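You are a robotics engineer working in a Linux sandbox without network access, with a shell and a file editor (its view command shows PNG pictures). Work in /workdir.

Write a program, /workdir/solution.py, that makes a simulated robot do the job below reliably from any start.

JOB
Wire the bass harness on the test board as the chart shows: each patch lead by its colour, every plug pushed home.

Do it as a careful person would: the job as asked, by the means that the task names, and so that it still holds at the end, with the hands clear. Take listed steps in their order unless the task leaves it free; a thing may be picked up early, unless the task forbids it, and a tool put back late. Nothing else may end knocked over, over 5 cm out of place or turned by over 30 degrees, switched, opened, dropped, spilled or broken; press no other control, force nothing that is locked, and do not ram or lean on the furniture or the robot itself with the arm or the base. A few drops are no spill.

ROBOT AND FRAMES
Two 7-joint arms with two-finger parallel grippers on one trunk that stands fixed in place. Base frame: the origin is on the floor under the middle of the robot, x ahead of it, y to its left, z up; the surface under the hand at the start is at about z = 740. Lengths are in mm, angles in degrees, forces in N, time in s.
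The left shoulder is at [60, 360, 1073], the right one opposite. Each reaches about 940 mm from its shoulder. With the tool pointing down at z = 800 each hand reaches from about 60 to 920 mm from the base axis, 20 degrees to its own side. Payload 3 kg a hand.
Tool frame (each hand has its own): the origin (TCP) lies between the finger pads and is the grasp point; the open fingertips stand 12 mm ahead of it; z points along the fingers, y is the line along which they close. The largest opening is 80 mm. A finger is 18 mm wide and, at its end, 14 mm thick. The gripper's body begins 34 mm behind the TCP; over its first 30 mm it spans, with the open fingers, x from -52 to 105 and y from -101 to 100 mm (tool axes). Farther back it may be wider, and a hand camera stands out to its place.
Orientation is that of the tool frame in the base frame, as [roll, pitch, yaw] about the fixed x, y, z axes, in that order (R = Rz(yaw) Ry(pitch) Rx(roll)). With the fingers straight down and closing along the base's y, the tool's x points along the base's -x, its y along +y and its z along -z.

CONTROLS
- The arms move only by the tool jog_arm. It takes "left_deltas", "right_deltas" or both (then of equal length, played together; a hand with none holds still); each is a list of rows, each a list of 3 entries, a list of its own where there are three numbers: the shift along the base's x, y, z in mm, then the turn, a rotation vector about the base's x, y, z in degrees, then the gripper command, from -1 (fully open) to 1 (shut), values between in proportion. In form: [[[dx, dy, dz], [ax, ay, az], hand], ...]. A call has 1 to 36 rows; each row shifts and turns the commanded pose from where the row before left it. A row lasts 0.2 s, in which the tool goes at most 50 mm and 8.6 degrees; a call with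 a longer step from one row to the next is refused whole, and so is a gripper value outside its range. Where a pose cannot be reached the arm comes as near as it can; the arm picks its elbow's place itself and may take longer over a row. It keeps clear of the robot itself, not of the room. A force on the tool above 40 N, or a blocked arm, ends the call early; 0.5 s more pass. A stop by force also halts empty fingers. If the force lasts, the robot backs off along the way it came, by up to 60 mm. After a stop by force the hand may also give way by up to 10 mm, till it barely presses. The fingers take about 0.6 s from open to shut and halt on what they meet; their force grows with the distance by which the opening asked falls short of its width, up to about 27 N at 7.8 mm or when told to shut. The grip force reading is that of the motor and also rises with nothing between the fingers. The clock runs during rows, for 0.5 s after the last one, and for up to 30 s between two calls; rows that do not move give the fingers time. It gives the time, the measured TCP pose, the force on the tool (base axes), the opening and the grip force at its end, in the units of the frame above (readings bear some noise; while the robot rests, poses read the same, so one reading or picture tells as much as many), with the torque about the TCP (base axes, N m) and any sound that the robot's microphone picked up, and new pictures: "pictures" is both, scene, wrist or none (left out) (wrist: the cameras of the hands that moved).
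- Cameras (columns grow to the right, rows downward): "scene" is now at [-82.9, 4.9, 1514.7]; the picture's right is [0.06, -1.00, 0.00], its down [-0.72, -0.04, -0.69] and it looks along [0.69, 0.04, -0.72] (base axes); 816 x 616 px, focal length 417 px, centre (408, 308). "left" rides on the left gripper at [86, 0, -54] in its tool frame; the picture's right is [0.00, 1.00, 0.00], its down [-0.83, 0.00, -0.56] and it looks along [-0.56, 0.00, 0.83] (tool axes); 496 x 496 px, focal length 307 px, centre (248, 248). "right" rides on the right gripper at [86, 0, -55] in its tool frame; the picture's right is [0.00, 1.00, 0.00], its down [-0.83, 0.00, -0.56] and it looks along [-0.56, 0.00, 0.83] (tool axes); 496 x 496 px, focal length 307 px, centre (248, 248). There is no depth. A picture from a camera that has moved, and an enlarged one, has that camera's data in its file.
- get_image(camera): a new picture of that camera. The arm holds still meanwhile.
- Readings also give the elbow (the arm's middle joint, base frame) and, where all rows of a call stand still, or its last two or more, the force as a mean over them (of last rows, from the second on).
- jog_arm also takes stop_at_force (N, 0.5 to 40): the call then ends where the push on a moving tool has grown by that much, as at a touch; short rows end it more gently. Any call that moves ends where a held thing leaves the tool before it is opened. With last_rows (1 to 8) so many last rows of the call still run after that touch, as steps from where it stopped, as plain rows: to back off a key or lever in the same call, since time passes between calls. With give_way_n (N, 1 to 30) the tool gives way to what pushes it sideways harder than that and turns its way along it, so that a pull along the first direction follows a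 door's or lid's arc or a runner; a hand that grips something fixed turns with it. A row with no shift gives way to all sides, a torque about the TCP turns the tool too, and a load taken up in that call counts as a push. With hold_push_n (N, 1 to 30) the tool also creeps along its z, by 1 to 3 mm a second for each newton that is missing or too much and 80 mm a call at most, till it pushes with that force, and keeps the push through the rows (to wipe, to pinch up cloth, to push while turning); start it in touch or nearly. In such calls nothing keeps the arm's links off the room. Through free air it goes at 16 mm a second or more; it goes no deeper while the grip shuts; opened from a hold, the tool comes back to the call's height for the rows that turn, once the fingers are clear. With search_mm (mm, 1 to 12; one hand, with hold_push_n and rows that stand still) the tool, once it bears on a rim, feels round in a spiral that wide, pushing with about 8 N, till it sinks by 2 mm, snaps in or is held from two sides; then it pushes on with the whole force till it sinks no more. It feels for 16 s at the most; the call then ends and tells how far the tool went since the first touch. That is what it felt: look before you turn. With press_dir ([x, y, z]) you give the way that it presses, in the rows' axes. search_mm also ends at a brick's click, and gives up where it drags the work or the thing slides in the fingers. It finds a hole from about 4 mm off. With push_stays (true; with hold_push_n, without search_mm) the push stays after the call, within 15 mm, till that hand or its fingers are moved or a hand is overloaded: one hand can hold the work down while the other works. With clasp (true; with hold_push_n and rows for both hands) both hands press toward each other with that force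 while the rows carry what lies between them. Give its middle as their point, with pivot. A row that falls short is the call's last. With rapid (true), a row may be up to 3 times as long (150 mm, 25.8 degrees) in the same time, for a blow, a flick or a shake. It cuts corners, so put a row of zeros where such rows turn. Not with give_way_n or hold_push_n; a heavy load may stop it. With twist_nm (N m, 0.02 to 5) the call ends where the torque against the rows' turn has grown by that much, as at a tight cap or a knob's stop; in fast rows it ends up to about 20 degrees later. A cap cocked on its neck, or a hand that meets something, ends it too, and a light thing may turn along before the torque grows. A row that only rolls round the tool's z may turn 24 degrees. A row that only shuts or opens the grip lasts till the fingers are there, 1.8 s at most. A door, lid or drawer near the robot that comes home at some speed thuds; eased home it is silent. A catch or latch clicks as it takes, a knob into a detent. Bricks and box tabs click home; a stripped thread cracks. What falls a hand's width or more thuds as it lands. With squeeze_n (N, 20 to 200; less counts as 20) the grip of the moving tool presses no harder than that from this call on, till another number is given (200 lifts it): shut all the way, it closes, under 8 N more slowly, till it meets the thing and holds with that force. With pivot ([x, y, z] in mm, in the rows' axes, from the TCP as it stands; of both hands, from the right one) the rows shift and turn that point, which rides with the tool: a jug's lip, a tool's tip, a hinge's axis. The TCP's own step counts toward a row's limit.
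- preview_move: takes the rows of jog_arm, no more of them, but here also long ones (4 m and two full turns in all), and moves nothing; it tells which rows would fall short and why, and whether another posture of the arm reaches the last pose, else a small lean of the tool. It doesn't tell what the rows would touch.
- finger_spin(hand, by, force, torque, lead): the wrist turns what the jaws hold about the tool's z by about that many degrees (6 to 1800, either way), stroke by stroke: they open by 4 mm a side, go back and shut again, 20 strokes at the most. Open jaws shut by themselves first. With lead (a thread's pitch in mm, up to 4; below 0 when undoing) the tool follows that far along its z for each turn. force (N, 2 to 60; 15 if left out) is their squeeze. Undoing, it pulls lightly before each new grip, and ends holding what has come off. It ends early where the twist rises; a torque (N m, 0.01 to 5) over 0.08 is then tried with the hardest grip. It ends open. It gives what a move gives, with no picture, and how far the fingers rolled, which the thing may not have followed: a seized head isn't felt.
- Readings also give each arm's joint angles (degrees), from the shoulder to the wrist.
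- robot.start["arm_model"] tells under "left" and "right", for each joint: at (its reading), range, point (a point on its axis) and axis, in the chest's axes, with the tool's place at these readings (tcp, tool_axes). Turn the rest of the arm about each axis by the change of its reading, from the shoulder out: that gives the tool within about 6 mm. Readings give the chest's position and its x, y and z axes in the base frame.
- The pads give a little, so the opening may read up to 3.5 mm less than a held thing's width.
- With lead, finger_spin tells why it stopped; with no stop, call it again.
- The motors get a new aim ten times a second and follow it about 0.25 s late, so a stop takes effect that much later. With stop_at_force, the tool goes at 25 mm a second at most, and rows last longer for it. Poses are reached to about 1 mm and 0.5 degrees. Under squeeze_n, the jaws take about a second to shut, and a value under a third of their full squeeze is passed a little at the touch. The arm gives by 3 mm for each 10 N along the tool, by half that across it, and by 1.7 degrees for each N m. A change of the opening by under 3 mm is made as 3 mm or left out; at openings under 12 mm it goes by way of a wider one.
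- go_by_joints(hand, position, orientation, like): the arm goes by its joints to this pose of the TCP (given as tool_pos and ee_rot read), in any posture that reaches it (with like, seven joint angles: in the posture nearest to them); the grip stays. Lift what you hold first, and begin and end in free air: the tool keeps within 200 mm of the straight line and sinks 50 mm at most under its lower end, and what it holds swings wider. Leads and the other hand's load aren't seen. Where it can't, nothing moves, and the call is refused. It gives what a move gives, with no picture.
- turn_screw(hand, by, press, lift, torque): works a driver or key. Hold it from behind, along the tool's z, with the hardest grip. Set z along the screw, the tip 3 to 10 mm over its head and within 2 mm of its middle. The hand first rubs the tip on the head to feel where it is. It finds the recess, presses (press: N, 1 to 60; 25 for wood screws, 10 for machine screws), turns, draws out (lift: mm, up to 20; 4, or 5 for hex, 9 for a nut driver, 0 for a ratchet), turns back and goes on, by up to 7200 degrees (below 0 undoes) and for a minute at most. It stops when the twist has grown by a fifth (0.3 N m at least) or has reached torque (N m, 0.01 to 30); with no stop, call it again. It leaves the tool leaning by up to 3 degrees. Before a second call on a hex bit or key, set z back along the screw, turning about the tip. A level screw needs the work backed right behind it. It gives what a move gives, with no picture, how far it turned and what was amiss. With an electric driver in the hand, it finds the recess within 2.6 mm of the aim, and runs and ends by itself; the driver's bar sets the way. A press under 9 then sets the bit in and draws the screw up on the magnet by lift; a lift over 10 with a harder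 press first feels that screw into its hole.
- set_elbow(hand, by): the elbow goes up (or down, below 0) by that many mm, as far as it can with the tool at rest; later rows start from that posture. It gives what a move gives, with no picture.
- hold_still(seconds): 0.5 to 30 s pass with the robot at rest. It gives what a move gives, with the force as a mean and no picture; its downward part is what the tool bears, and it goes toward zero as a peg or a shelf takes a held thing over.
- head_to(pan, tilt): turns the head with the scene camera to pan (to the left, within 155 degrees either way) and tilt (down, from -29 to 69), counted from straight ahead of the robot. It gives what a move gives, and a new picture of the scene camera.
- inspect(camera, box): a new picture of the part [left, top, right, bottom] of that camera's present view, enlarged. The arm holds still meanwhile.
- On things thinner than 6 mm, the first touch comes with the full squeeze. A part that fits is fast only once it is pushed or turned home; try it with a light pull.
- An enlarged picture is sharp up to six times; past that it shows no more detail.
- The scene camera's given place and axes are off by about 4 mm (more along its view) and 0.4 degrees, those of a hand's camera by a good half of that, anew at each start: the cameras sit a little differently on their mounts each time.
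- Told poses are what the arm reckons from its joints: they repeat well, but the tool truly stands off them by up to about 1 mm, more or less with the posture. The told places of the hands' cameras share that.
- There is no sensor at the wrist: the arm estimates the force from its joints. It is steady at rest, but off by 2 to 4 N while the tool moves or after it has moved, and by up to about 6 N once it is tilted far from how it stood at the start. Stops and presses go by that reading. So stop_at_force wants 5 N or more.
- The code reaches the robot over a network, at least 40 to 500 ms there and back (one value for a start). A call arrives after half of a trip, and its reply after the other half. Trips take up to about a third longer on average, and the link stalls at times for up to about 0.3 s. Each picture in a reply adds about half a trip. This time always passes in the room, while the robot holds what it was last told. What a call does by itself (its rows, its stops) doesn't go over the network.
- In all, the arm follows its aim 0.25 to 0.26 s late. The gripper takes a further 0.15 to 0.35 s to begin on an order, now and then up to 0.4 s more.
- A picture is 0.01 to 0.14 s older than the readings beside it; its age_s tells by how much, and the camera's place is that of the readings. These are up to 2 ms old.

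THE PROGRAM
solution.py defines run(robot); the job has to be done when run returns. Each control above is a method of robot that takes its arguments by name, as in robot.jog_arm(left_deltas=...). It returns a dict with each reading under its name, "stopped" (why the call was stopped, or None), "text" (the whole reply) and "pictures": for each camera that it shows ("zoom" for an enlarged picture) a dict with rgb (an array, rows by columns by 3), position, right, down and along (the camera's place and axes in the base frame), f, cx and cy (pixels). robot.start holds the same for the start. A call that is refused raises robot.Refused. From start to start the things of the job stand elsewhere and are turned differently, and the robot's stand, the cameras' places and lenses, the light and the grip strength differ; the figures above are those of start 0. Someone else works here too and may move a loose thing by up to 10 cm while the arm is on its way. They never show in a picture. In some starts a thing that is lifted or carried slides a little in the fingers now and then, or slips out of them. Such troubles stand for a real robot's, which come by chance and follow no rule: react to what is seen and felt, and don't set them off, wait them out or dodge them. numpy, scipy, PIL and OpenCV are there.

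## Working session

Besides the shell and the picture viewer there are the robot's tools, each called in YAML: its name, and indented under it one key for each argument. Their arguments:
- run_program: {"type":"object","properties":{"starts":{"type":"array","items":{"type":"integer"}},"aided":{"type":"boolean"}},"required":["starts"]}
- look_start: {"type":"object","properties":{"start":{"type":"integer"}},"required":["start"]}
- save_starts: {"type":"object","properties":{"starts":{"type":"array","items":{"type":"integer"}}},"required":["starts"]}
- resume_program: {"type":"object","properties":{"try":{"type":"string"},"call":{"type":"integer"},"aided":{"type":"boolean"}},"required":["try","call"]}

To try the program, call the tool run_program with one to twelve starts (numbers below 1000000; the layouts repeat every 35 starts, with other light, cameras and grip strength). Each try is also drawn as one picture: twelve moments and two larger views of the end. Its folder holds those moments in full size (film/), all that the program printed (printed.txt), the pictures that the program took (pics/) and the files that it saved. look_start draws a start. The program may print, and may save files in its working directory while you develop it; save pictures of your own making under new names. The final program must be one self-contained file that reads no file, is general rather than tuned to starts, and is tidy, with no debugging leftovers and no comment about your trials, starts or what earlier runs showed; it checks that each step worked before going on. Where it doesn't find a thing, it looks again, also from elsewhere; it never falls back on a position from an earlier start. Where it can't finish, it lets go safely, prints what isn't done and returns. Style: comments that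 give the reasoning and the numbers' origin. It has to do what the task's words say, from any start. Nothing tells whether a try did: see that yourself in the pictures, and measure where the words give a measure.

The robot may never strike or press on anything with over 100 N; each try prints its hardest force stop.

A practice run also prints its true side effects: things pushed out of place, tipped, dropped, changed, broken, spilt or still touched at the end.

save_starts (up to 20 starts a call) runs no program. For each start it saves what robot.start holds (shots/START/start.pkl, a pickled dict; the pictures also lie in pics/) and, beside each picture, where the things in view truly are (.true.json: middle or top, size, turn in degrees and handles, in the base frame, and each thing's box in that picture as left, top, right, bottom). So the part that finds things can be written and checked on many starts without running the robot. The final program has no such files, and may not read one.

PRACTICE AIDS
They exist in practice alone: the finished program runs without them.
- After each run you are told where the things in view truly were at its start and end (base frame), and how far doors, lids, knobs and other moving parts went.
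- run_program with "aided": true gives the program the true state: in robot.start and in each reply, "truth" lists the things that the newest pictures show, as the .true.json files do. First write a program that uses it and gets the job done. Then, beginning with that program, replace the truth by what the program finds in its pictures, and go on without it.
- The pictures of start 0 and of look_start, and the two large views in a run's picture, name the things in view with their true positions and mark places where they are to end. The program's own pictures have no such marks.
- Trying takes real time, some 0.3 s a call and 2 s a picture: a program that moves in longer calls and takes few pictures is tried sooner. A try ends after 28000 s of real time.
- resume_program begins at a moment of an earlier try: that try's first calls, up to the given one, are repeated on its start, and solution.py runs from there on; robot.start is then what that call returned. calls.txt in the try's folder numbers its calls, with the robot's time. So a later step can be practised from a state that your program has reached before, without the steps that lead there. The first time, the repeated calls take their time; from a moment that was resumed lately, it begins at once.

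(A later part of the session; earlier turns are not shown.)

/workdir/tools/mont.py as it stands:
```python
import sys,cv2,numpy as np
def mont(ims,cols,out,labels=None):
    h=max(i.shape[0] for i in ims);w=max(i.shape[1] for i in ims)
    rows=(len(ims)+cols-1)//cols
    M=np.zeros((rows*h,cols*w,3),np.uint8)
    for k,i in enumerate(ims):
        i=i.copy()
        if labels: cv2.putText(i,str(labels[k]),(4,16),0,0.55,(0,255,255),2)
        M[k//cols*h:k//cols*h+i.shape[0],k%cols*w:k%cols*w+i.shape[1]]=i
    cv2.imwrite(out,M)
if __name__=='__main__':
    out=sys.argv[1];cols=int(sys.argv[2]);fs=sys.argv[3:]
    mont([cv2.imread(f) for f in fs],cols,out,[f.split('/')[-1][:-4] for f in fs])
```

View /workdir/v/a.png

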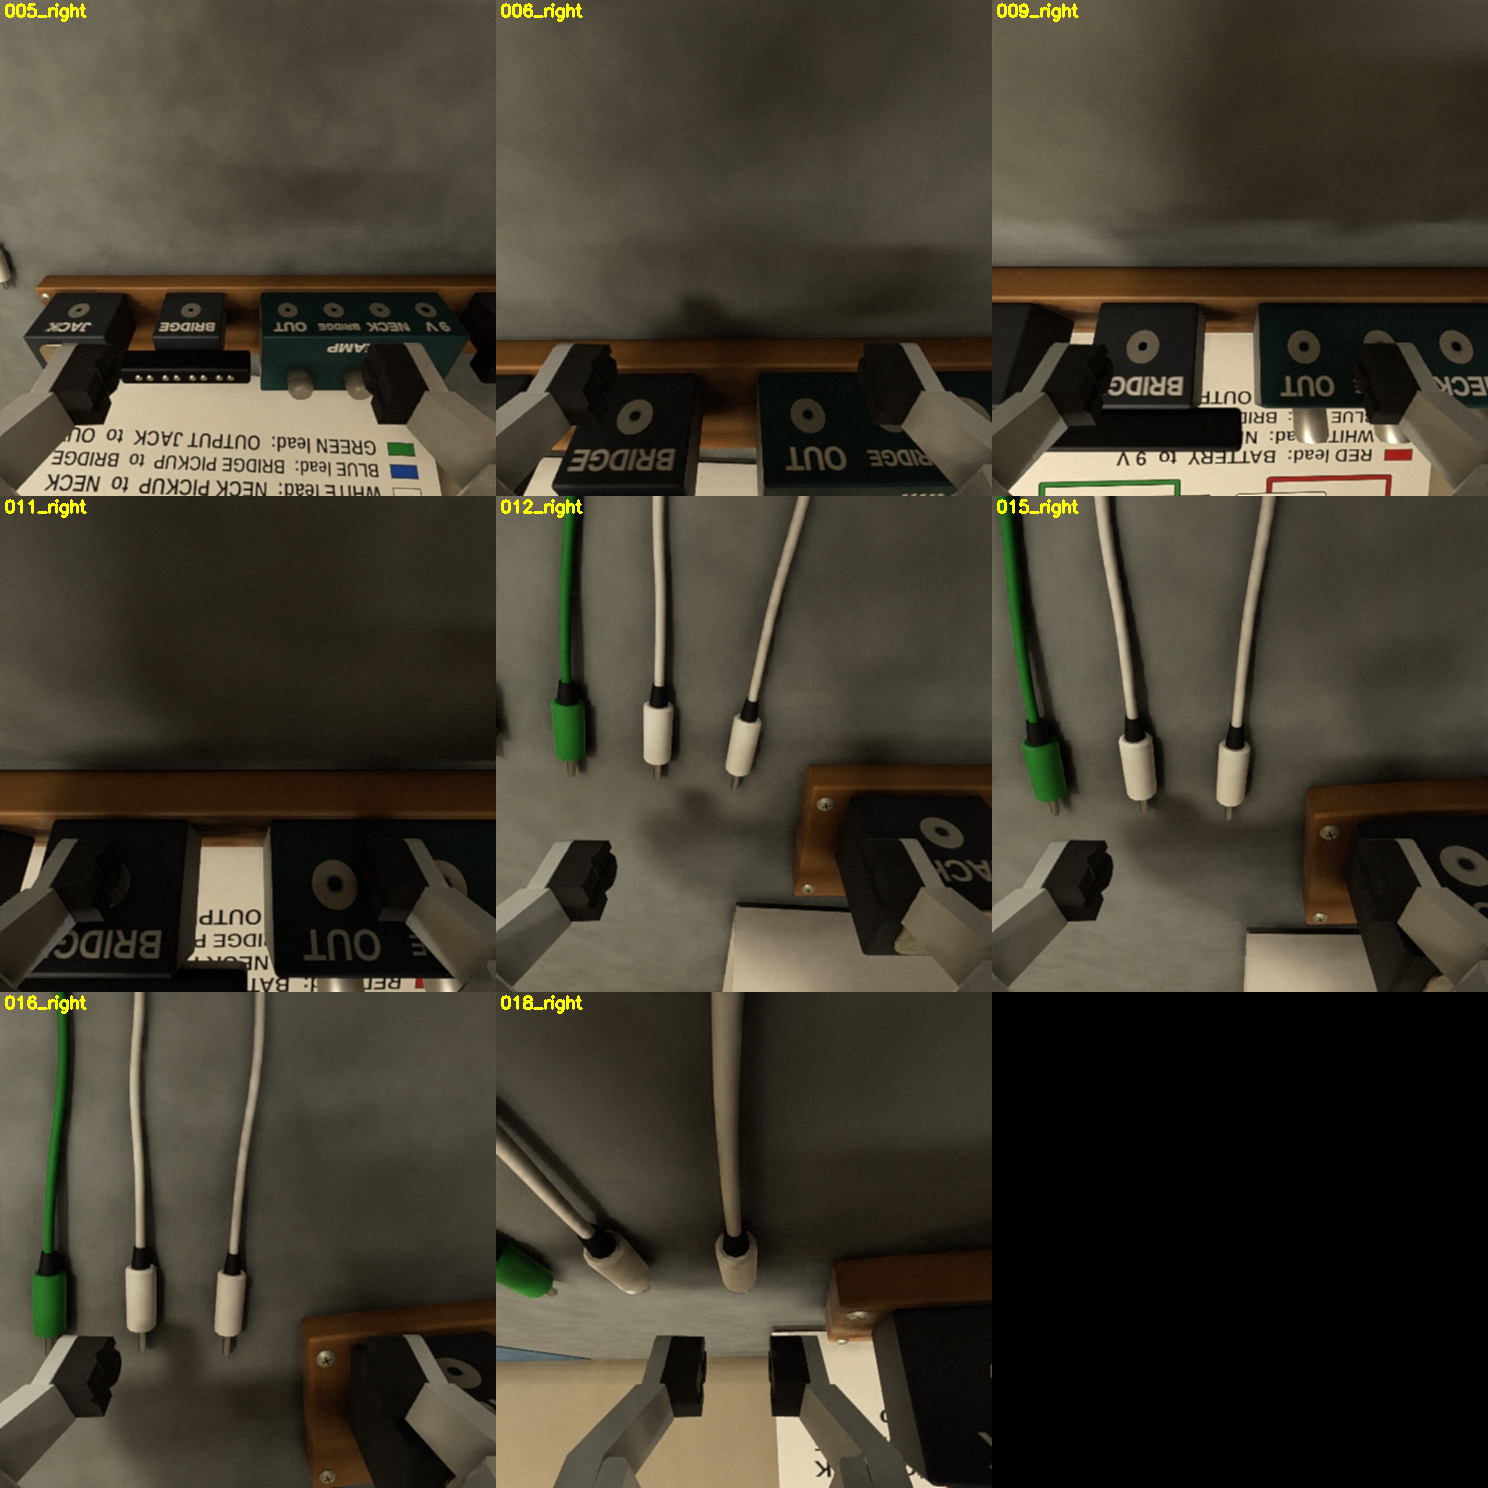

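View /workdir/runs/004_start0/pics/003_zoom.png

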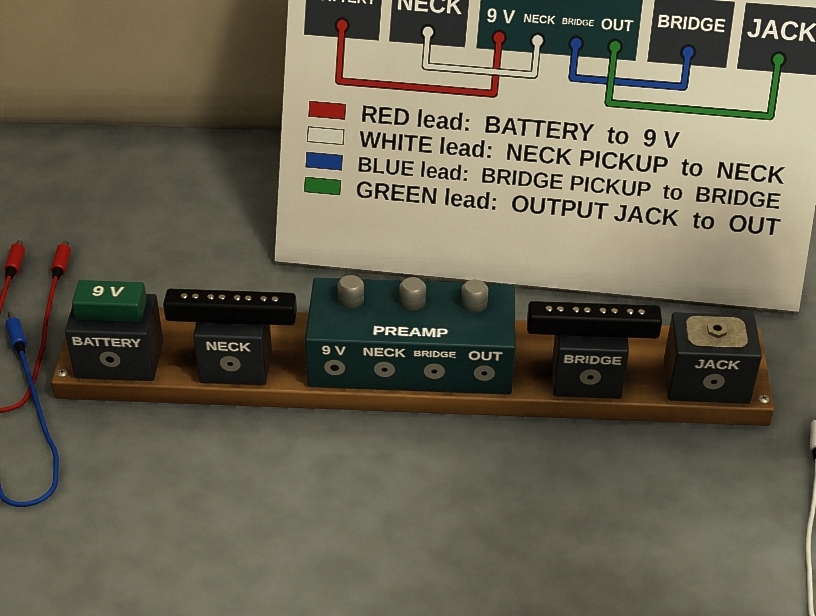

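View /workdir/runs/004_start0/pics/004_zoom.png

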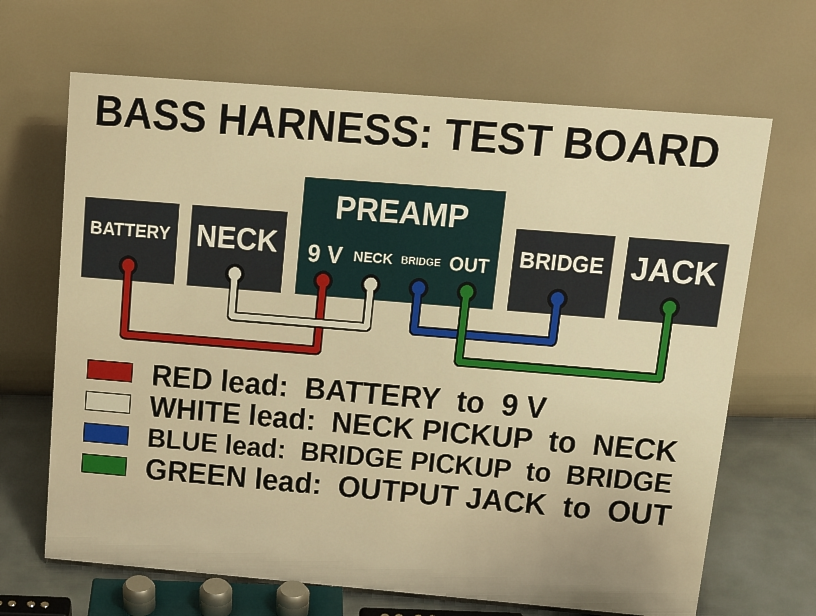

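```bash
cd /workdir; cat > tools/cam.py <<'E'
import json,cv2,numpy as np
def load(f):
    f=f[:-4] if f.endswith('.png') else f
    d=json.load(open(f+'.json'))
    for k in ['position','right','down','along']: d[k]=np.array(d[k])
    d['rgb']=cv2.imread(f+'.png')[...,::-1].copy()
    return d
def ray(c,u,v):
    d=c['along']+c['right']*(u-c['cx'])/c['f']+c['down']*(v-c['cy'])/c['f'];return d/np.linalg.norm(d)
def onz(c,u,v,z):
    d=ray(c,u,v);return c['position']+d*(z-c['position'][2])/d[2]
def proj(c,P):
    D=np.asarray(P,float)-c['position'];z=D@c['along']
    return np.stack([c['cx']+c['f']*(D@c['right'])/z,c['cy']+c['f']*(D@c['down'])/z],-1)
def tri(obs):
    A=np.zeros((3,3));b=np.zeros(3)
    for c,u,v in obs:
        d=ray(c,u,v);M=np.eye(3)-np.outer(d,d);A+=M;b+=M@c['position']
    P=np.linalg.solve(A,b)
    return P,[np.round(proj(c,P)-[u,v],1).tolist() for c,u,v in obs]
E
python3 - <<'E'
import sys;sys.path.insert(0,'tools')
from cam import *
np.set_printoptions(precision=1,suppress=True)
P='runs/004_start0/pics/'
c5,c6,c9,c11,c12,c15,z3=[load(P+n) for n in ['005_right','006_right','009_right','011_right','012_right','015_right','003_zoom']]
print('OUT',tri([(c5,288,310),(c6,312,415),(c9,312,347),(c11,335,388)]))
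print('BRIDGE',tri([(c5,191,310),(c6,139,416),(c9,151,347)]))
print('JACK',tri([(c5,79,311),(c12,445,336),(c15,472,368)]))
Z=tri([(c5,288,310),(c6,312,415),(c9,312,347),(c11,335,388)])[0][2]
for u,v in [(110,359),(230,364),(335,368),(384,369),(434,371),(484,373),(590,377),(714,382)]: print(onz(z3,u,v,Z))
for u,v in [(51,398),(772,424),(277,262),(799,312)]: print(onz(z3,u,v,740))
E
```

```text
OUT (array([694. , -19.8, 782.7]), [[0.4, 0.2], [0.3, -1.1], [-0.5, 0.7], [-0.7, -0.2]])
BRIDGE (array([694. , -97.4, 782.8]), [[-0.4, 0.2], [0.5, -1.0], [0.4, 0.5]])
JACK (array([ 692.1, -184.6,  784.2]), [[0.3, -1.3], [0.0, 1.1], [0.2, 1.8]])
[693.6 251.2 782.7]
[693.6 163.5 782.7]
[694.1  87.3 782.7]
[695.2  51.9 782.7]
[695.3  15.9 782.7]
[695.4 -20.1 782.7]
[695.8 -96.1 782.7]
[ 696.  -184.4  782.7]
[693.7 301.6 740. ]
[ 699.1 -233.8  740. ]
[863.5 150.5 740. ]
[ 826.6 -270.4  740. ]
```

```bash
cd /workdir; cat > tools/head.py <<'E'
import numpy as np, pickle
from scipy.spatial.transform import Rotation as Ro
np.set_printoptions(precision=1,suppress=True,linewidth=160)
def Rof(r,h): return Ro.from_euler('xyz',r[h+'_ee_rot'],degrees=True).as_matrix()
def Rz(a): return Ro.from_euler('z',a,degrees=True).as_matrix()
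def ori(yaw,pitch=0,roll=0):
    return Rz(yaw)@Ro.from_euler('x',roll,degrees=True).as_matrix()@Ro.from_euler('y',-pitch,degrees=True).as_matrix()@np.diag([-1.,1,-1])
def proj(c,P):
    D=np.asarray(P,float)-c['position'];z=D@c['along']
    return np.stack([c['cx']+c['f']*(D@c['right'])/z,c['cy']+c['f']*(D@c['down'])/z],-1)
class B:
    def __init__(s,robot):
        s.robot=robot;s.r=robot.start;s.g={'left':-1,'right':-1};s.pics=dict(robot.start['pictures']);s.n=0
    def up(s,r,h,tag=''):
        s.r=r;s.pics.update(r.get('pictures') or {});s.n+=1
        if h: print(s.n,tag,h,np.array(r[h+'_tool_pos']),np.array(r[h+'_ee_rot']),'F',np.array(r[h+'_force']),'w',r[h+'_grip_width'],r[h+'_grip_force'],'STOP' if r['stopped'] else '',r['stopped'] or '',[l for l in r['text'].split('\n') if not l.startswith(('left','right','t:','chest','head','stops so'))])
        return r
    def go(s,h,p,R,w=None,step=35,tail=1,**k):
        if w is not None: s.g[h]=1-w/40
        r=s.r;d=np.array(p)-r[h+'_tool_pos'];wv=Ro.from_matrix(R@Rof(r,h).T).as_rotvec(degrees=True)
        n=int(max(np.linalg.norm(d)/step,np.linalg.norm(wv)/7))+1
        rows=[[(d/n).tolist(),(wv/n).tolist(),s.g[h]]]*n+[[[0,0,0],[0,0,0],s.g[h]]]*tail
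        k.setdefault('pictures','none')
        while len(rows)>36:
            s.up(s.robot.jog_arm(**{h+'_deltas':rows[:36]},pictures='none'),h);rows=rows[36:]
        return s.up(s.robot.jog_arm(**{h+'_deltas':rows},**k),h)
    def grip(s,h,w,n=5,**k):
        s.g[h]=1-w/40;k.setdefault('pictures','none')
        return s.up(s.robot.jog_arm(**{h+'_deltas':[[[0,0,0],[0,0,0],s.g[h]]]*n},**k),h,'grip')
    def zoom(s,cam,P,half):
        c=s.pics[cam];u,v=proj(c,P);H,W=c['rgb'].shape[:2];hv=half*H/W
        u=np.clip(u,half,W-half);v=np.clip(v,hv,H-hv)
        r=s.robot.inspect(camera=cam,box=[int(u-half),int(v-hv),int(u+half),int(v+hv)]);s.n+=1
        return r
E
cat tools/head.py > solution.py; cat >> solution.py <<'E'
def run(robot):
    b=B(robot)
    b.go('left',[500,450,1025],ori(0,0))
    b.go('right',[500,-157,1030],ori(0,0),w=20)
    c=b.pics['scene']
    # show the gripper side-on to the scene camera
    P=np.array([480,-60,1030.])
    b.go('right',P,ori(0,0)); b.zoom('scene',P+[0,0,50],100)
    b.go('right',P,ori(90,0,0)); b.zoom('scene',P+[0,0,50],100)
    R=Ro.from_euler('y',38,degrees=True).as_matrix()@ori(90)
    b.go('right',P,R); b.zoom('scene',P-R[:,2]*60,100)
    R=Ro.from_euler('y',38,degrees=True).as_matrix()@ori(0)
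    b.go('right',P,R); b.zoom('scene',P-R[:,2]*60,100)
    b.go('right',[500,-157,1030],ori(0,0),w=20)
    # board from above and from the side
    for y in (-180,-60,50):
        b.go('right',[640,y,900],ori(0,0),pictures='wrist')
        b.go('right',[720,y,900],ori(0,-30),pictures='wrist')
    b.go('right',[700,-330,900],ori(0,0))
    b.go('right',[720,-320,830],ori(90,25),pictures='wrist')
    b.go('right',[500,-400,1030],ori(0,0))
    for y in (250,130):
        b.go('left',[640,y,900],ori(0,0),w=20,pictures='wrist')
        b.go('left',[720,y,900],ori(0,-30),pictures='wrist')
    b.go('left',[700,380,900],ori(0,0))
    b.go('left',[720,380,830],ori(-90,25),pictures='wrist')
    b.go('left',[600,380,950],ori(0,0))
E
```

```text
(no output)
```

run_program:
  starts: [0]

```text
start 0: the program ran to its end; ended at 60 s after 27 calls; force stops 0; side effects: none; picture: runs/005_start0/film.png
truly, at the start (base frame, mm): red patch lead middle [743.0, 343.0, 743.0]; red plug middle [844.0, 365.0, 746.0], turned -88.0 degrees; red plug middle [845.0, 327.0, 746.0], turned -88.0 degrees; white patch lead middle [571.0, -262.0, 743.0]; white plug middle [677.0, -262.0, 746.0], turned -100.0 degrees; white plug middle [671.0, -299.0, 746.0], turned -100.0 degrees; blue patch lead middle [652.0, 321.0, 744.0]; blue plug middle [741.0, 379.0, 746.0], turned -68.0 degrees; blue plug middle [756.0, 344.0, 746.0], turned -66.0 degrees; green patch lead middle [563.0, -329.0, 743.0]; green plug middle [669.0, -338.0, 746.0], turned -105.0 degrees; green plug middle [659.0, -375.0, 746.0], turned -105.0 degrees
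truly, at the end (base frame, mm): red patch lead middle [743.0, 343.0, 743.0]; red plug middle [844.0, 365.0, 746.0], turned -88.0 degrees; red plug middle [845.0, 327.0, 746.0], turned -88.0 degrees; white patch lead middle [571.0, -262.0, 743.0]; white plug middle [677.0, -262.0, 746.0], turned -100.0 degrees; white plug middle [671.0, -299.0, 746.0], turned -100.0 degrees; blue patch lead middle [652.0, 321.0, 744.0]; blue plug middle [741.0, 379.0, 746.0], turned -68.0 degrees; blue plug middle [756.0, 344.0, 746.0], turned -66.0 degrees; green patch lead middle [563.0, -329.0, 743.0]; green plug middle [669.0, -338.0, 746.0], turned -105.0 degrees; green plug middle [659.0, -375.0, 746.0], turned -105.0 degrees
1  left [ 500.   449.9 1024.7] [ 180.    0. -180.] F [-2.6  0.7 -2.5] w 80.0 0.0   []
2  right [ 500.1 -157.4 1030. ] [-180.    0. -180.] F [ 0.2 -1.  -0.7] w 19.6 0.0   []
3  right [ 479.8  -59.8 1030.1] [-179.9    0.  -180. ] F [-0.3  0.5 -1.3] w 19.6 0.0   []
5  right [ 480.1  -60.1 1029.9] [179.8  -0.1 -90.2] F [ 0.3 -0.8 -1.7] w 19.6 0.1   []
7  right [ 480.3  -59.8 1030.2] [142.1   0.3 -90.1] F [ 1.5 -1.5 -0.8] w 19.6 0.0   []
9  right [ 479.9  -60.1 1029.8] [-179.7  -38.1  179.6] F [ 0.5  0.1 -0.7] w 19.6 0.1   []
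11  right [ 500.7 -157.4 1030.1] [-180.    -0.1 -179.8] F [ 0.2 -0.7 -0.4] w 19.6 0.0   []
12  right [ 639.5 -180.4  899.3] [-179.9   -0.2 -179.8] F [-0.1 -0.8 -0.9] w 19.6 0.0   []
13  right [ 720.3 -179.6  900.7] [ 179.8  -29.9 -179.9] F [-0.6 -0.2  0.6] w 19.6 0.0   []
14  right [639.1 -59.4 899.9] [179.9  -0.1 179.9] F [ 0.3 -0.4 -0.6] w 19.6 0.2   []
15  right [709.4 -60.7 899.7] [ 179.9  -25.5 -180. ] F [ 0.8 -0.2 -0.9] w 19.6 0.0   []
16  right [640.   50.5 900.1] [-179.6   -0.4 -179.9] F [-0.2 -1.3 -1.8] w 19.6 0.0   []
17  right [686.9  49.1 899.8] [-179.9  -17.9  179.9] F [ 0.4 -0.1  0. ] w 19.6 0.0   []
18  right [ 699.7 -330.5  900.4] [-180.     0.   179.9] F [ 0.3 -0.8 -0.2] w 19.6 0.0   []
19  right [ 719.6 -318.8  830.2] [179.9  25.  -90. ] F [-0.3  0.3 -2.3] w 19.6 0.0   []
20  right [ 499.3 -400.  1030.2] [-180.    -0.3  179.9] F [ 1.9  1.1 -2.1] w 19.6 0.1   []
21  left [639.6 249.9 900. ] [ 179.9   -0.2 -179.9] F [-0.9  0.2 -1.6] w 20.3 0.1   []
22  left [720.1 250.6 900.1] [-179.7  -29.8  179.9] F [-0.8  1.3 -1.6] w 20.3 0.1   []
23  left [639.7 129.6 900.3] [ 179.9   -0.1 -179.9] F [-1.6  0.3 -1.7] w 20.3 0.0   []
24  left [718.3 130.1 899.2] [-179.9  -28.9  179.9] F [-1.3  0.1 -0.4] w 20.3 0.1   []
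25  left [700.2 379.9 900.8] [ 179.9   -0.3 -180. ] F [-1.5 -0.6 -2.5] w 20.3 0.0   []
26  left [719.8 379.4 828.9] [-179.8   24.9   89.9] F [-3.7  1.9 -0.5] w 20.3 0.1   []
27  left [599.5 379.5 950.8] [ 179.5    0.1 -179.9] F [-0.8  2.9 -2.2] w 20.3 0.1   []
```

```bash
cd /workdir; P=runs/005_start0/pics; ls $P | grep png | tr '\n' ' '; python3 tools/mont.py v/a.png 2 $P/*zoom.png;  python3 tools/mont.py v/b.png 4 $(ls $P/*right.png $P/*left.png | grep -v 000_)
```

```text
000_left.png 000_right.png 000_scene.png 005_zoom.png 007_zoom.png 010_zoom.png 012_zoom.png 015_right.png 016_right.png 017_right.png 019_right.png 020_right.png 021_right.png 024_right.png 027_left.png 029_left.png 030_left.png 031_left.png 034_left.png 
```

View /workdir/v/a.png

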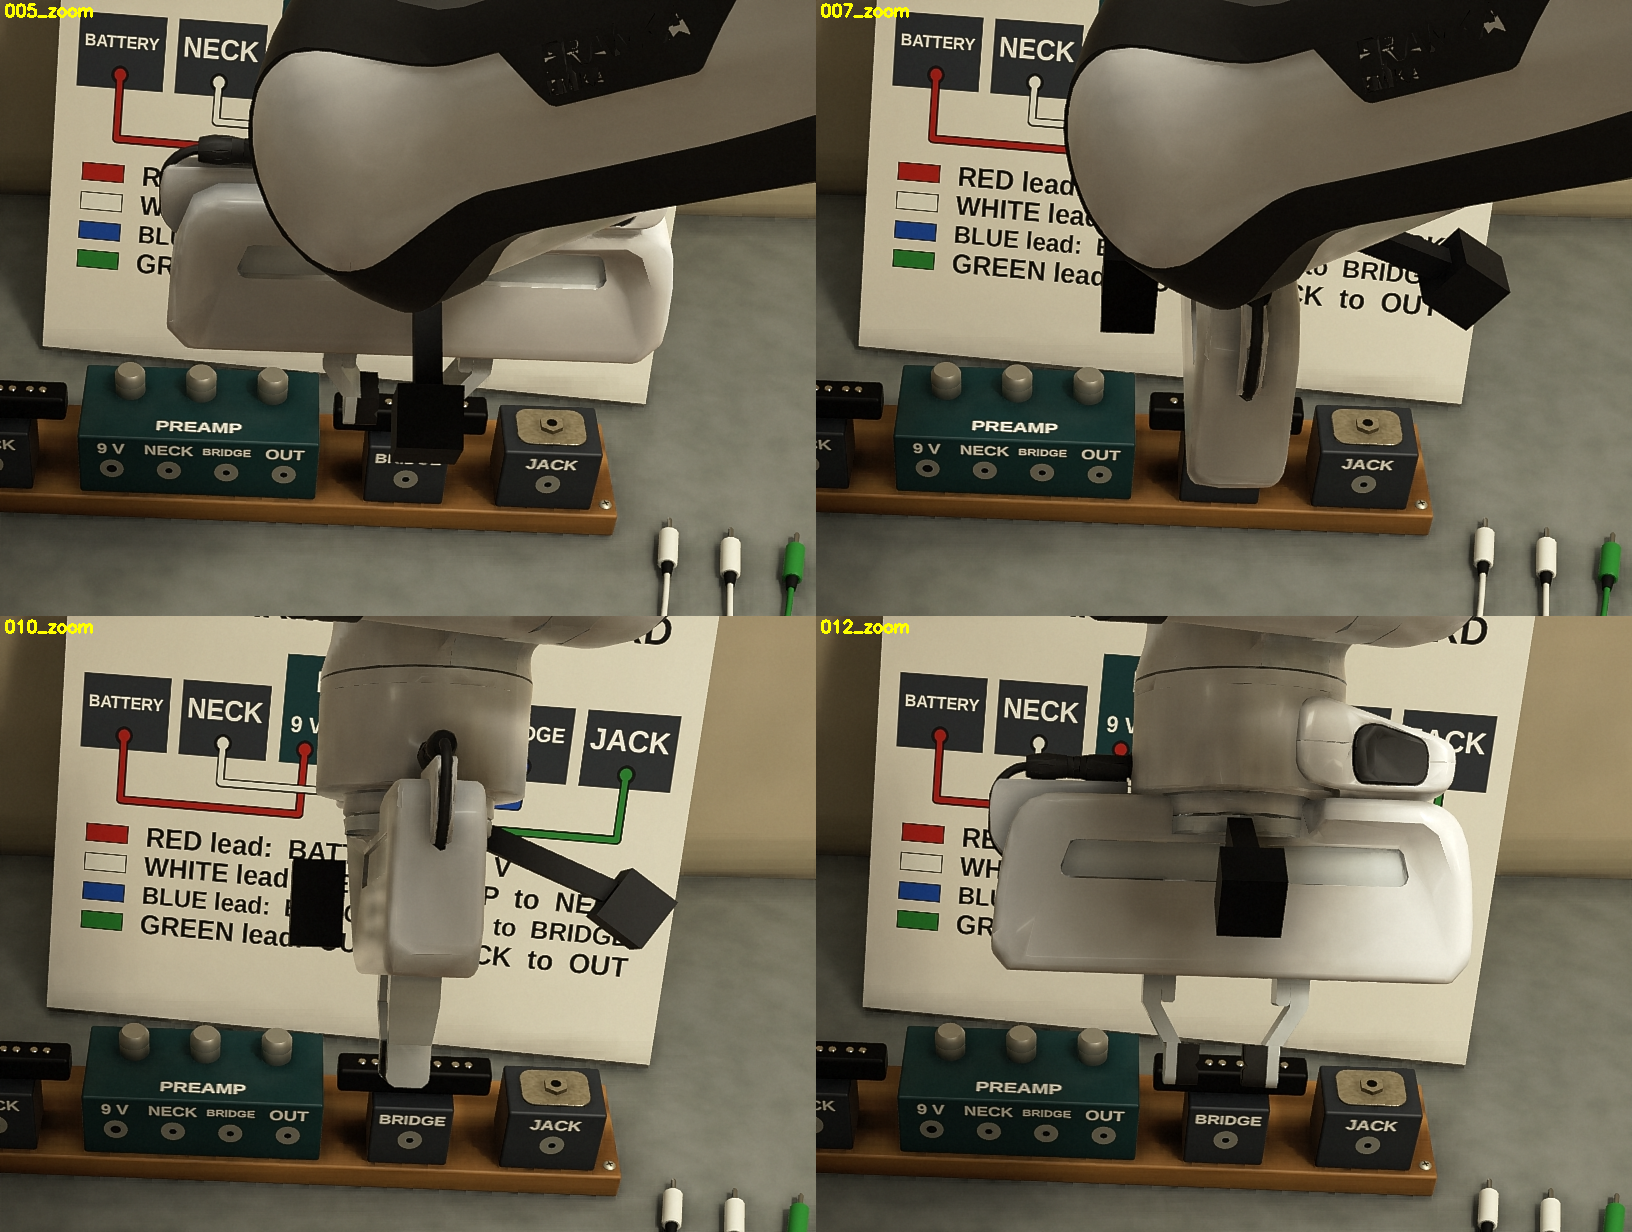

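View /workdir/v/b.png

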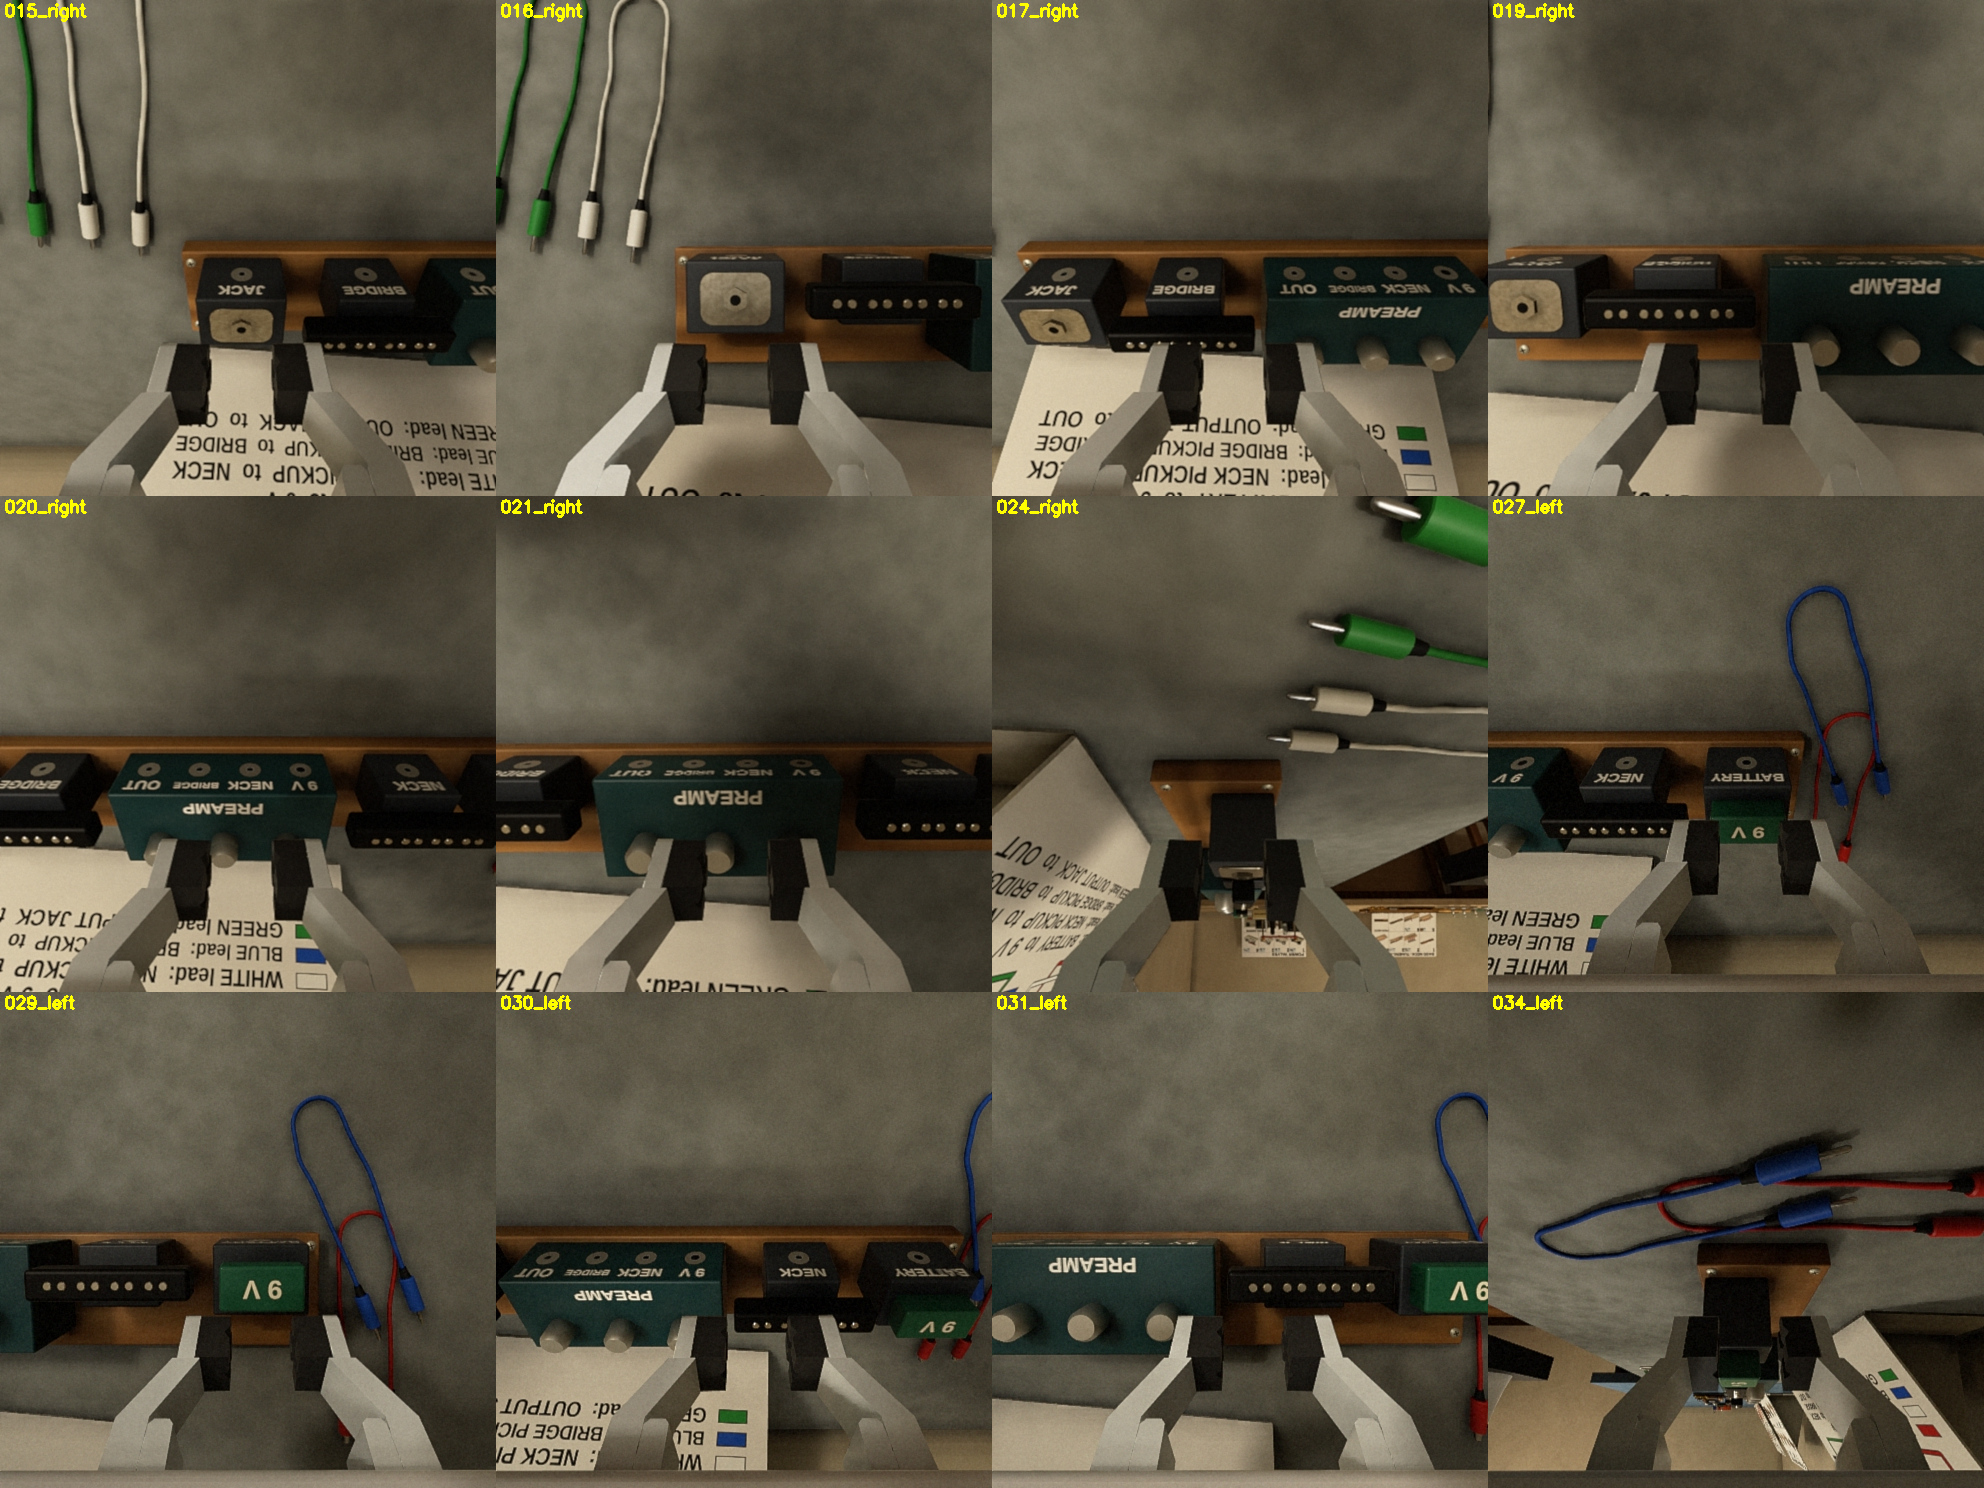

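```bash
cd /workdir; cat >> tools/cam.py <<'E'
def ortho(c,z,x0,x1,y0,y1,s):
    # top view: up = +x, left = +y
    X,Y=np.meshgrid(np.arange(x1,x0,-1/s),np.arange(y1,y0,-1/s),indexing='ij')
    uv=proj(c,np.stack([X,Y,np.full_like(X,z)],-1)).astype(np.float32)
    return cv2.remap(c['rgb'],uv[...,0]-.5,uv[...,1]-.5,cv2.INTER_CUBIC)
def onplane(c,u,v,P,n):
    d=ray(c,u,v);return c['position']+d*((np.array(P)-c['position'])@n)/(d@n)
E
python3 - <<'E'
import sys;sys.path.insert(0,'tools')
from cam import *
from mont import mont
np.set_printoptions(precision=1,suppress=True)
P='runs/004_start0/pics/';Q='runs/005_start0/pics/'
ims=[]
for f,(x,y) in [(P+'014_zoom',(677,-262)),(P+'017_zoom',(677,-262)),(Q+'024_right',(669,-338)),(Q+'034_left',(756,344)),(Q+'034_left',(830,327))]:
    im=ortho(load(f),745.5,x-40,x+40,y-20,y+20,8)[...,::-1].copy()
    for k in range(0,81,5): cv2.line(im,(0,k*8),(15 if k%10 else 30,k*8),(0,255,255),1)
    cv2.circle(im,(160,320),3,(255,0,255),-1)
    ims.append(im)
mont(ims,5,'v/a.png')
# gripper outline, tool frame
from scipy.spatial.transform import Rotation as Ro
c=load(Q+'010_zoom');R=Ro.from_euler('xyz',[142.1,0.3,-90.1],degrees=True).as_matrix();T=np.array([480.3,-59.8,1030.2])
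for n,(u,v),yy in [('cam low',(641,333),-12),('cam out',(677,287),-12),('box low out',(290,328),-15),('box top',(292,245),-15),('tip',(408,471),-24)]:
    for s in (1,):
        print(n,R.T@(onplane(c,u,v,T+R[:,1]*yy*np.sign((T-c['position'])@R[:,1]),R[:,1])-T))
c=load(Q+'012_zoom');R=Ro.from_euler('xyz',[-179.7,-38.1,179.6],degrees=True).as_matrix();T=np.array([479.9,-60.1,1029.8])
for u,v in [(347,466),(347,430),(326,392),(326,360),(384,466),(384,428),(425,466),(463,466),(491,392),(492,364),(190,352),(640,366)]:
    print(u,v,R.T@(onplane(c,u,v,T+R[:,0]*(9 if abs(u-400)<100 else 18),R[:,0])-T))
# board
L={n:load(Q+n) for n in ['015_right','016_right','017_right','019_right','020_right','021_right','027_left','029_left','030_left','031_left','024_right','034_left']}
print('jack hole',tri([(L['015_right'],242,329),(L['016_right'],239,300),(L['017_right'],61,329),(L['019_right'],40,308)]))
print('jack top front L',tri([(L['015_right'],286,301),(L['016_right'],288,261)]))
print('jack top back R',tri([(L['015_right'],198,348),(L['016_right'],191,335)]))
print('knob mid',tri([(L['017_right'],383,358),(L['019_right'],419,353),(L['020_right'],223,358),(L['021_right'],224,361)]))
print('pole',tri([(L['015_right'],326,347),(L['016_right'],342,304),(L['019_right'],121,314)]))
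print('batt top front',tri([(L['027_left'],218,320),(L['029_left'],219,275)]))
print('batt top front',tri([(L['027_left'],293,320),(L['029_left'],305,275)]))
print('screw',tri([(L['015_right'],191,263),(L['016_right'],187,261),(L['017_right'],32,260)]))
print('preamp top front',tri([(L['020_right'],108,299),(L['021_right'],97,287)]))
for u,v in [(160,284),(288,283)]: print('base',onz(L['024_right'],u,v,758))
for u,v in [(160,264),(288,264)]: print('base',onz(L['024_right'],u,v,740))
E
```

```text
cam low [ 96.   12.  -53.1]
cam out [109.3  12.  -72.7]
box low out [-50.7  15.  -49. ]
box top [-51.6  15.  -83.2]
tip [ 1.5 24.   8.2]
347 466 [ 9.  23.3  7.6]
347 430 [ 9.  24.1 -7.8]
326 392 [  9.   33.8 -23.5]
326 360 [  9.   34.5 -37. ]
384 466 [9.  7.6 7. ]
384 428 [ 9.   8.4 -9.2]
425 466 [ 9.  -9.8  6.3]
463 466 [  9.  -25.9   5.6]
491 392 [  9.  -35.8 -26.1]
492 364 [  9.  -35.5 -37.9]
190 352 [ 18.   92.1 -38.2]
640 366 [ 18.  -95.4 -39.3]
jack hole (array([ 717.8, -184.8,  811.9]), [[-1.1, 0.1], [0.0, -0.8], [3.3, 0.4], [-2.3, -0.5]])
jack top front L (array([ 695.5, -155.3,  807.7]), [[-0.1, -0.0], [0.1, -0.0]])
jack top back R (array([ 740.2, -215.2,  810. ]), [[1.7, -0.1], [-2.0, -0.0]])
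knob mid (array([738.9,  34.7, 821.8]), [[-0.5, 2.0], [-4.5, -4.6], [2.8, 2.3], [0.3, -0.3]])
pole (array([ 716.4, -129.3,  827.6]), [[1.3, -0.1], [-1.4, -0.5], [-0.3, 0.8]])
batt top front (array([701.8, 232.3, 818.6]), [[2.0, -0.1], [-2.3, -0.1]])
batt top front (array([701.7, 280.4, 819. ]), [[2.6, 0.3], [-3.0, 0.0]])
screw (array([ 699. , -226. ,  761.1]), [[-1.5, -0.8], [-1.1, -2.7], [3.6, 2.9]])
preamp top front (array([699.3, -44.7, 803. ]), [[0.1, -0.0], [-0.1, -0.0]])
base [ 779.8 -227.3  758. ]
base [ 692.9 -229.   758. ]
base [ 783.7 -222.2  740. ]
base [ 691.  -222.4  740. ]
```

View /workdir/v/a.png

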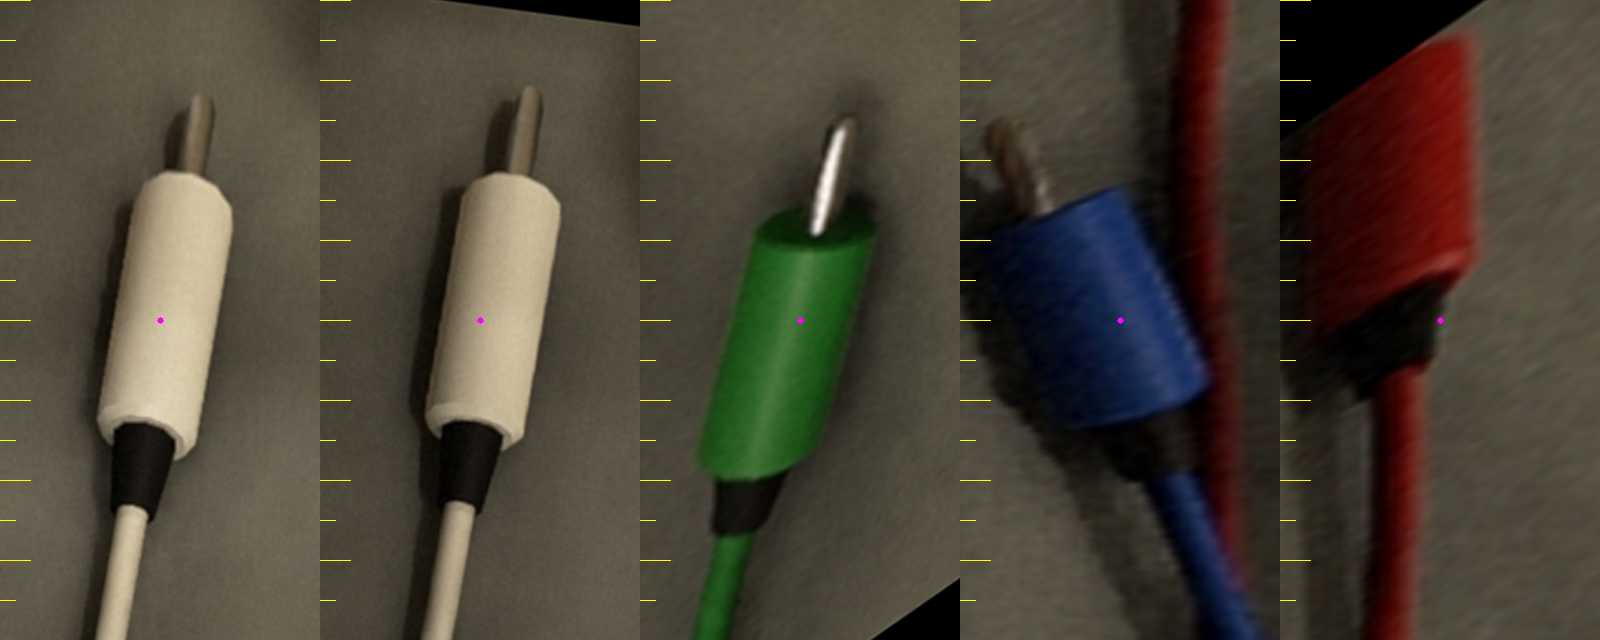

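```bash
cd /workdir; cat tools/head.py > solution.py; cat >> solution.py <<'E'
def run(robot):
    b=B(robot);h='right'
    b.go('left',[450,450,1025],ori(0,0))
    b.go(h,[600,-150,790],ori(0,0),w=24)
    b.go(h,[600,-150,760],ori(0,0))
    b.go(h,[600,-150,738],ori(0,0),stop_at_force=6,step=2)
    b.go(h,[600,-150,770],ori(0,15))
    b.go(h,[600,-150,738],ori(0,15),stop_at_force=6,step=2)
    b.go(h,[600,-150,800],ori(0,15))
    yaw=-15;a=Rz(yaw)[:,0];C=np.array([669,-338,745.5])-2.5*a-2*a
    R=ori(yaw,15)
    b.go(h,C+[0,0,50],R,pictures='wrist')
    b.go(h,C+[0,0,15],R,pictures='wrist')
    b.go(h,C+[0,0,5.5],R,pictures='wrist',step=5)
    b.grip(h,0,pictures='wrist')
    b.go(h,C+[0,0,45],R,pictures='wrist',step=15)
    b.zoom(h,C+[0,0,40],70)
    S=np.array([694,-184.3,782.7]);R=ori(0,15)
    b.go(h,[640,-300,790],R)
    b.go(h,S+[-45,0,5.5],R,pictures='both')
    b.zoom(h,S+[-45,0,0],70)
    b.zoom('scene',[600,-250,745],110)
    b.go(h,S+[-33,0,5.5],R,pictures='wrist',step=5)
    for i in range(11):
        r=b.go(h,np.array(b.r[h+'_tool_pos'])*[1,0,0]+[2,S[1],S[2]+5.5],R,stop_at_force=25,tail=2)
        if r['stopped']: break
    b.up(robot.get_image(camera=h),None)
    b.grip(h,22,pictures='wrist')
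    b.go(h,np.array(b.r[h+'_tool_pos'])+[-10,0,60],R,pictures='wrist',step=15)
    b.go(h,[560,-250,950],ori(0,-20),pictures='wrist')
    b.go(h,[450,-450,1025],ori(0,0),pictures='both')
    b.zoom('scene',[600,-250,745],110)
E
```

```text
(no output)
```

run_program:
  starts: [0]
  aided: true

```text
start 0: the program ran to its end; ended at 52 s after 35 calls; force stops 0; side effects: none; picture: runs/006_start0/film.png
truly, at the start (base frame, mm): red patch lead middle [743.0, 343.0, 743.0]; red plug middle [844.0, 365.0, 746.0], turned -88.0 degrees; red plug middle [845.0, 327.0, 746.0], turned -88.0 degrees; white patch lead middle [571.0, -262.0, 743.0]; white plug middle [677.0, -262.0, 746.0], turned -100.0 degrees; white plug middle [671.0, -299.0, 746.0], turned -100.0 degrees; blue patch lead middle [652.0, 321.0, 744.0]; blue plug middle [741.0, 379.0, 746.0], turned -68.0 degrees; blue plug middle [756.0, 344.0, 746.0], turned -66.0 degrees; green patch lead middle [563.0, -329.0, 743.0]; green plug middle [669.0, -338.0, 746.0], turned -105.0 degrees; green plug middle [659.0, -375.0, 746.0], turned -105.0 degrees
truly, at the end (base frame, mm): red patch lead middle [743.0, 343.0, 743.0]; red plug middle [844.0, 365.0, 746.0], turned -88.0 degrees; red plug middle [845.0, 327.0, 746.0], turned -88.0 degrees; white patch lead middle [571.0, -262.0, 743.0]; white plug middle [677.0, -262.0, 746.0], turned -100.0 degrees; white plug middle [671.0, -299.0, 746.0], turned -100.0 degrees; blue patch lead middle [652.0, 321.0, 744.0]; blue plug middle [741.0, 379.0, 746.0], turned -68.0 degrees; blue plug middle [756.0, 344.0, 746.0], turned -66.0 degrees; green patch lead middle [578.0, -258.0, 753.0]; green plug middle [676.0, -183.0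, 780.0], turned -89.0 degrees; green plug middle [659.0, -372.0, 746.0], turned -130.0 degrees
 on the tool changed by as much as was asked; the commanded pose now lies on the row's line, as far along as the tool got ["stopped in row 11 (right hand): the force on the tool changed by as much as was asked; the commanded pose now lies on the row's line, as far along as the tool got"]
7  right [ 599.8 -151.1  799.5] [ 179.9   14.9 -179.9] F [ 1.1  0.2 -0.6] w 23.7 0.1   []
8  right [ 664.6 -336.5  795.7] [179.7  15.  165.3] F [ 1.1 -0.2 -2.2] w 23.7 0.0   []
9  right [ 664.8 -337.3  760.2] [-179.8   15.2  165. ] F [ 0.2 -0.6 -0.6] w 23.7 0.1   []
10  right [ 665.  -336.3  753.9] [-179.9   15.2  165. ] F [-2.9 -1.   5.4] w 23.7 0.0   []
11 grip right [ 665.4 -335.2  754. ] [-180.    14.8  165.1] F [-1.   0.7  6.3] w 10.3 27.0   []
12  right [ 663.7 -338.7  787.8] [-179.9   15.1  165. ] F [ 0.8 -0.5 -1.6] w 10.3 27.1   []
14  right [ 640.8 -299.5  790.4] [179.7  15.3 179.8] F [ 0.1 -1.  -2.2] w 10.3 26.9   []
15  right [ 648.2 -184.   787.9] [-179.9   14.8  179.8] F [ 0.8  0.7 -1.6] w 10.3 27.7   []
18  right [ 661.6 -185.   788.4] [-179.9   14.8 -179.7] F [ 0.1 -0.1 -2.3] w 10.3 27.3   []
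19  right [ 663.4 -184.1  788.2] [-179.9   15.1  179.8] F [ 0.2  0.9 -1.3] w 10.3 27.2   []
20  right [ 664.3 -183.3  787.5] [-179.9   14.9  180. ] F [-2.5  2.  -2.2] w 10.3 26.8   []
21  right [ 665.8 -182.8  787. ] [-179.9   15.  -179.5] F [-4.1  4.5 -3.6] w 10.3 27.1   []
22  right [ 666.  -182.9  787.3] [ 179.7   14.5 -179.7] F [-5.6  6.  -5.7] w 10.3 27.1   []
23  right [ 667.2 -182.9  787.1] [ 180.    14.8 -179.7] F [-6.6 11.1 -6.9] w 10.3 27.3   []
24  right [ 668.4 -182.8  787.5] [ 179.9   14.9 -179.8] F [-8.6 12.6 -7.9] w 10.3 26.9   []
25  right [ 670.6 -183.1  788.5] [-180.    15.2  179.9] F [-6.8 14.9 -7. ] w 10.5 27.4   []
26  right [ 671.  -183.2  788.5] [-180.    15.1 -180. ] F [-11.4  15.4  -6.1] w 10.5 26.7   []
27  right [ 671.7 -183.2  788.6] [ 179.9   15.  -179.8] F [-14.6  17.5  -5.5] w 10.5 27.2   []
28  right [ 672.8 -183.1  788.4] [-179.8   14.8 -179.8] F [-20.   18.6  -2.2] w 10.5 26.9   []
29  right [ 673.2 -183.2  788.4] [ 179.8   14.9 -179.8] F [-23.   19.2  -1.7] w 10.5 26.6   []
31 grip right [ 673.8 -183.1  788. ] [ 179.8   15.  -179.8] F [ 1.3  0.7 -1.9] w 22.4 0.2   []
32  right [ 672.6 -195.4  851.2] [-179.7   16.   178.6] F [ 1.7 -0.4 -1.5] w 22.4 0.1   []
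33  right [ 561.  -250.6  951. ] [-179.7  -20.1  179.7] F [ 1.7 -1.9 -0.7] w 22.4 0.0   []
34  right [ 449.3 -449.2 1024.6] [-179.9   -0.1 -179.8] F [ 0.9  0.3 -1.6] w 22.4 0.0   []
```

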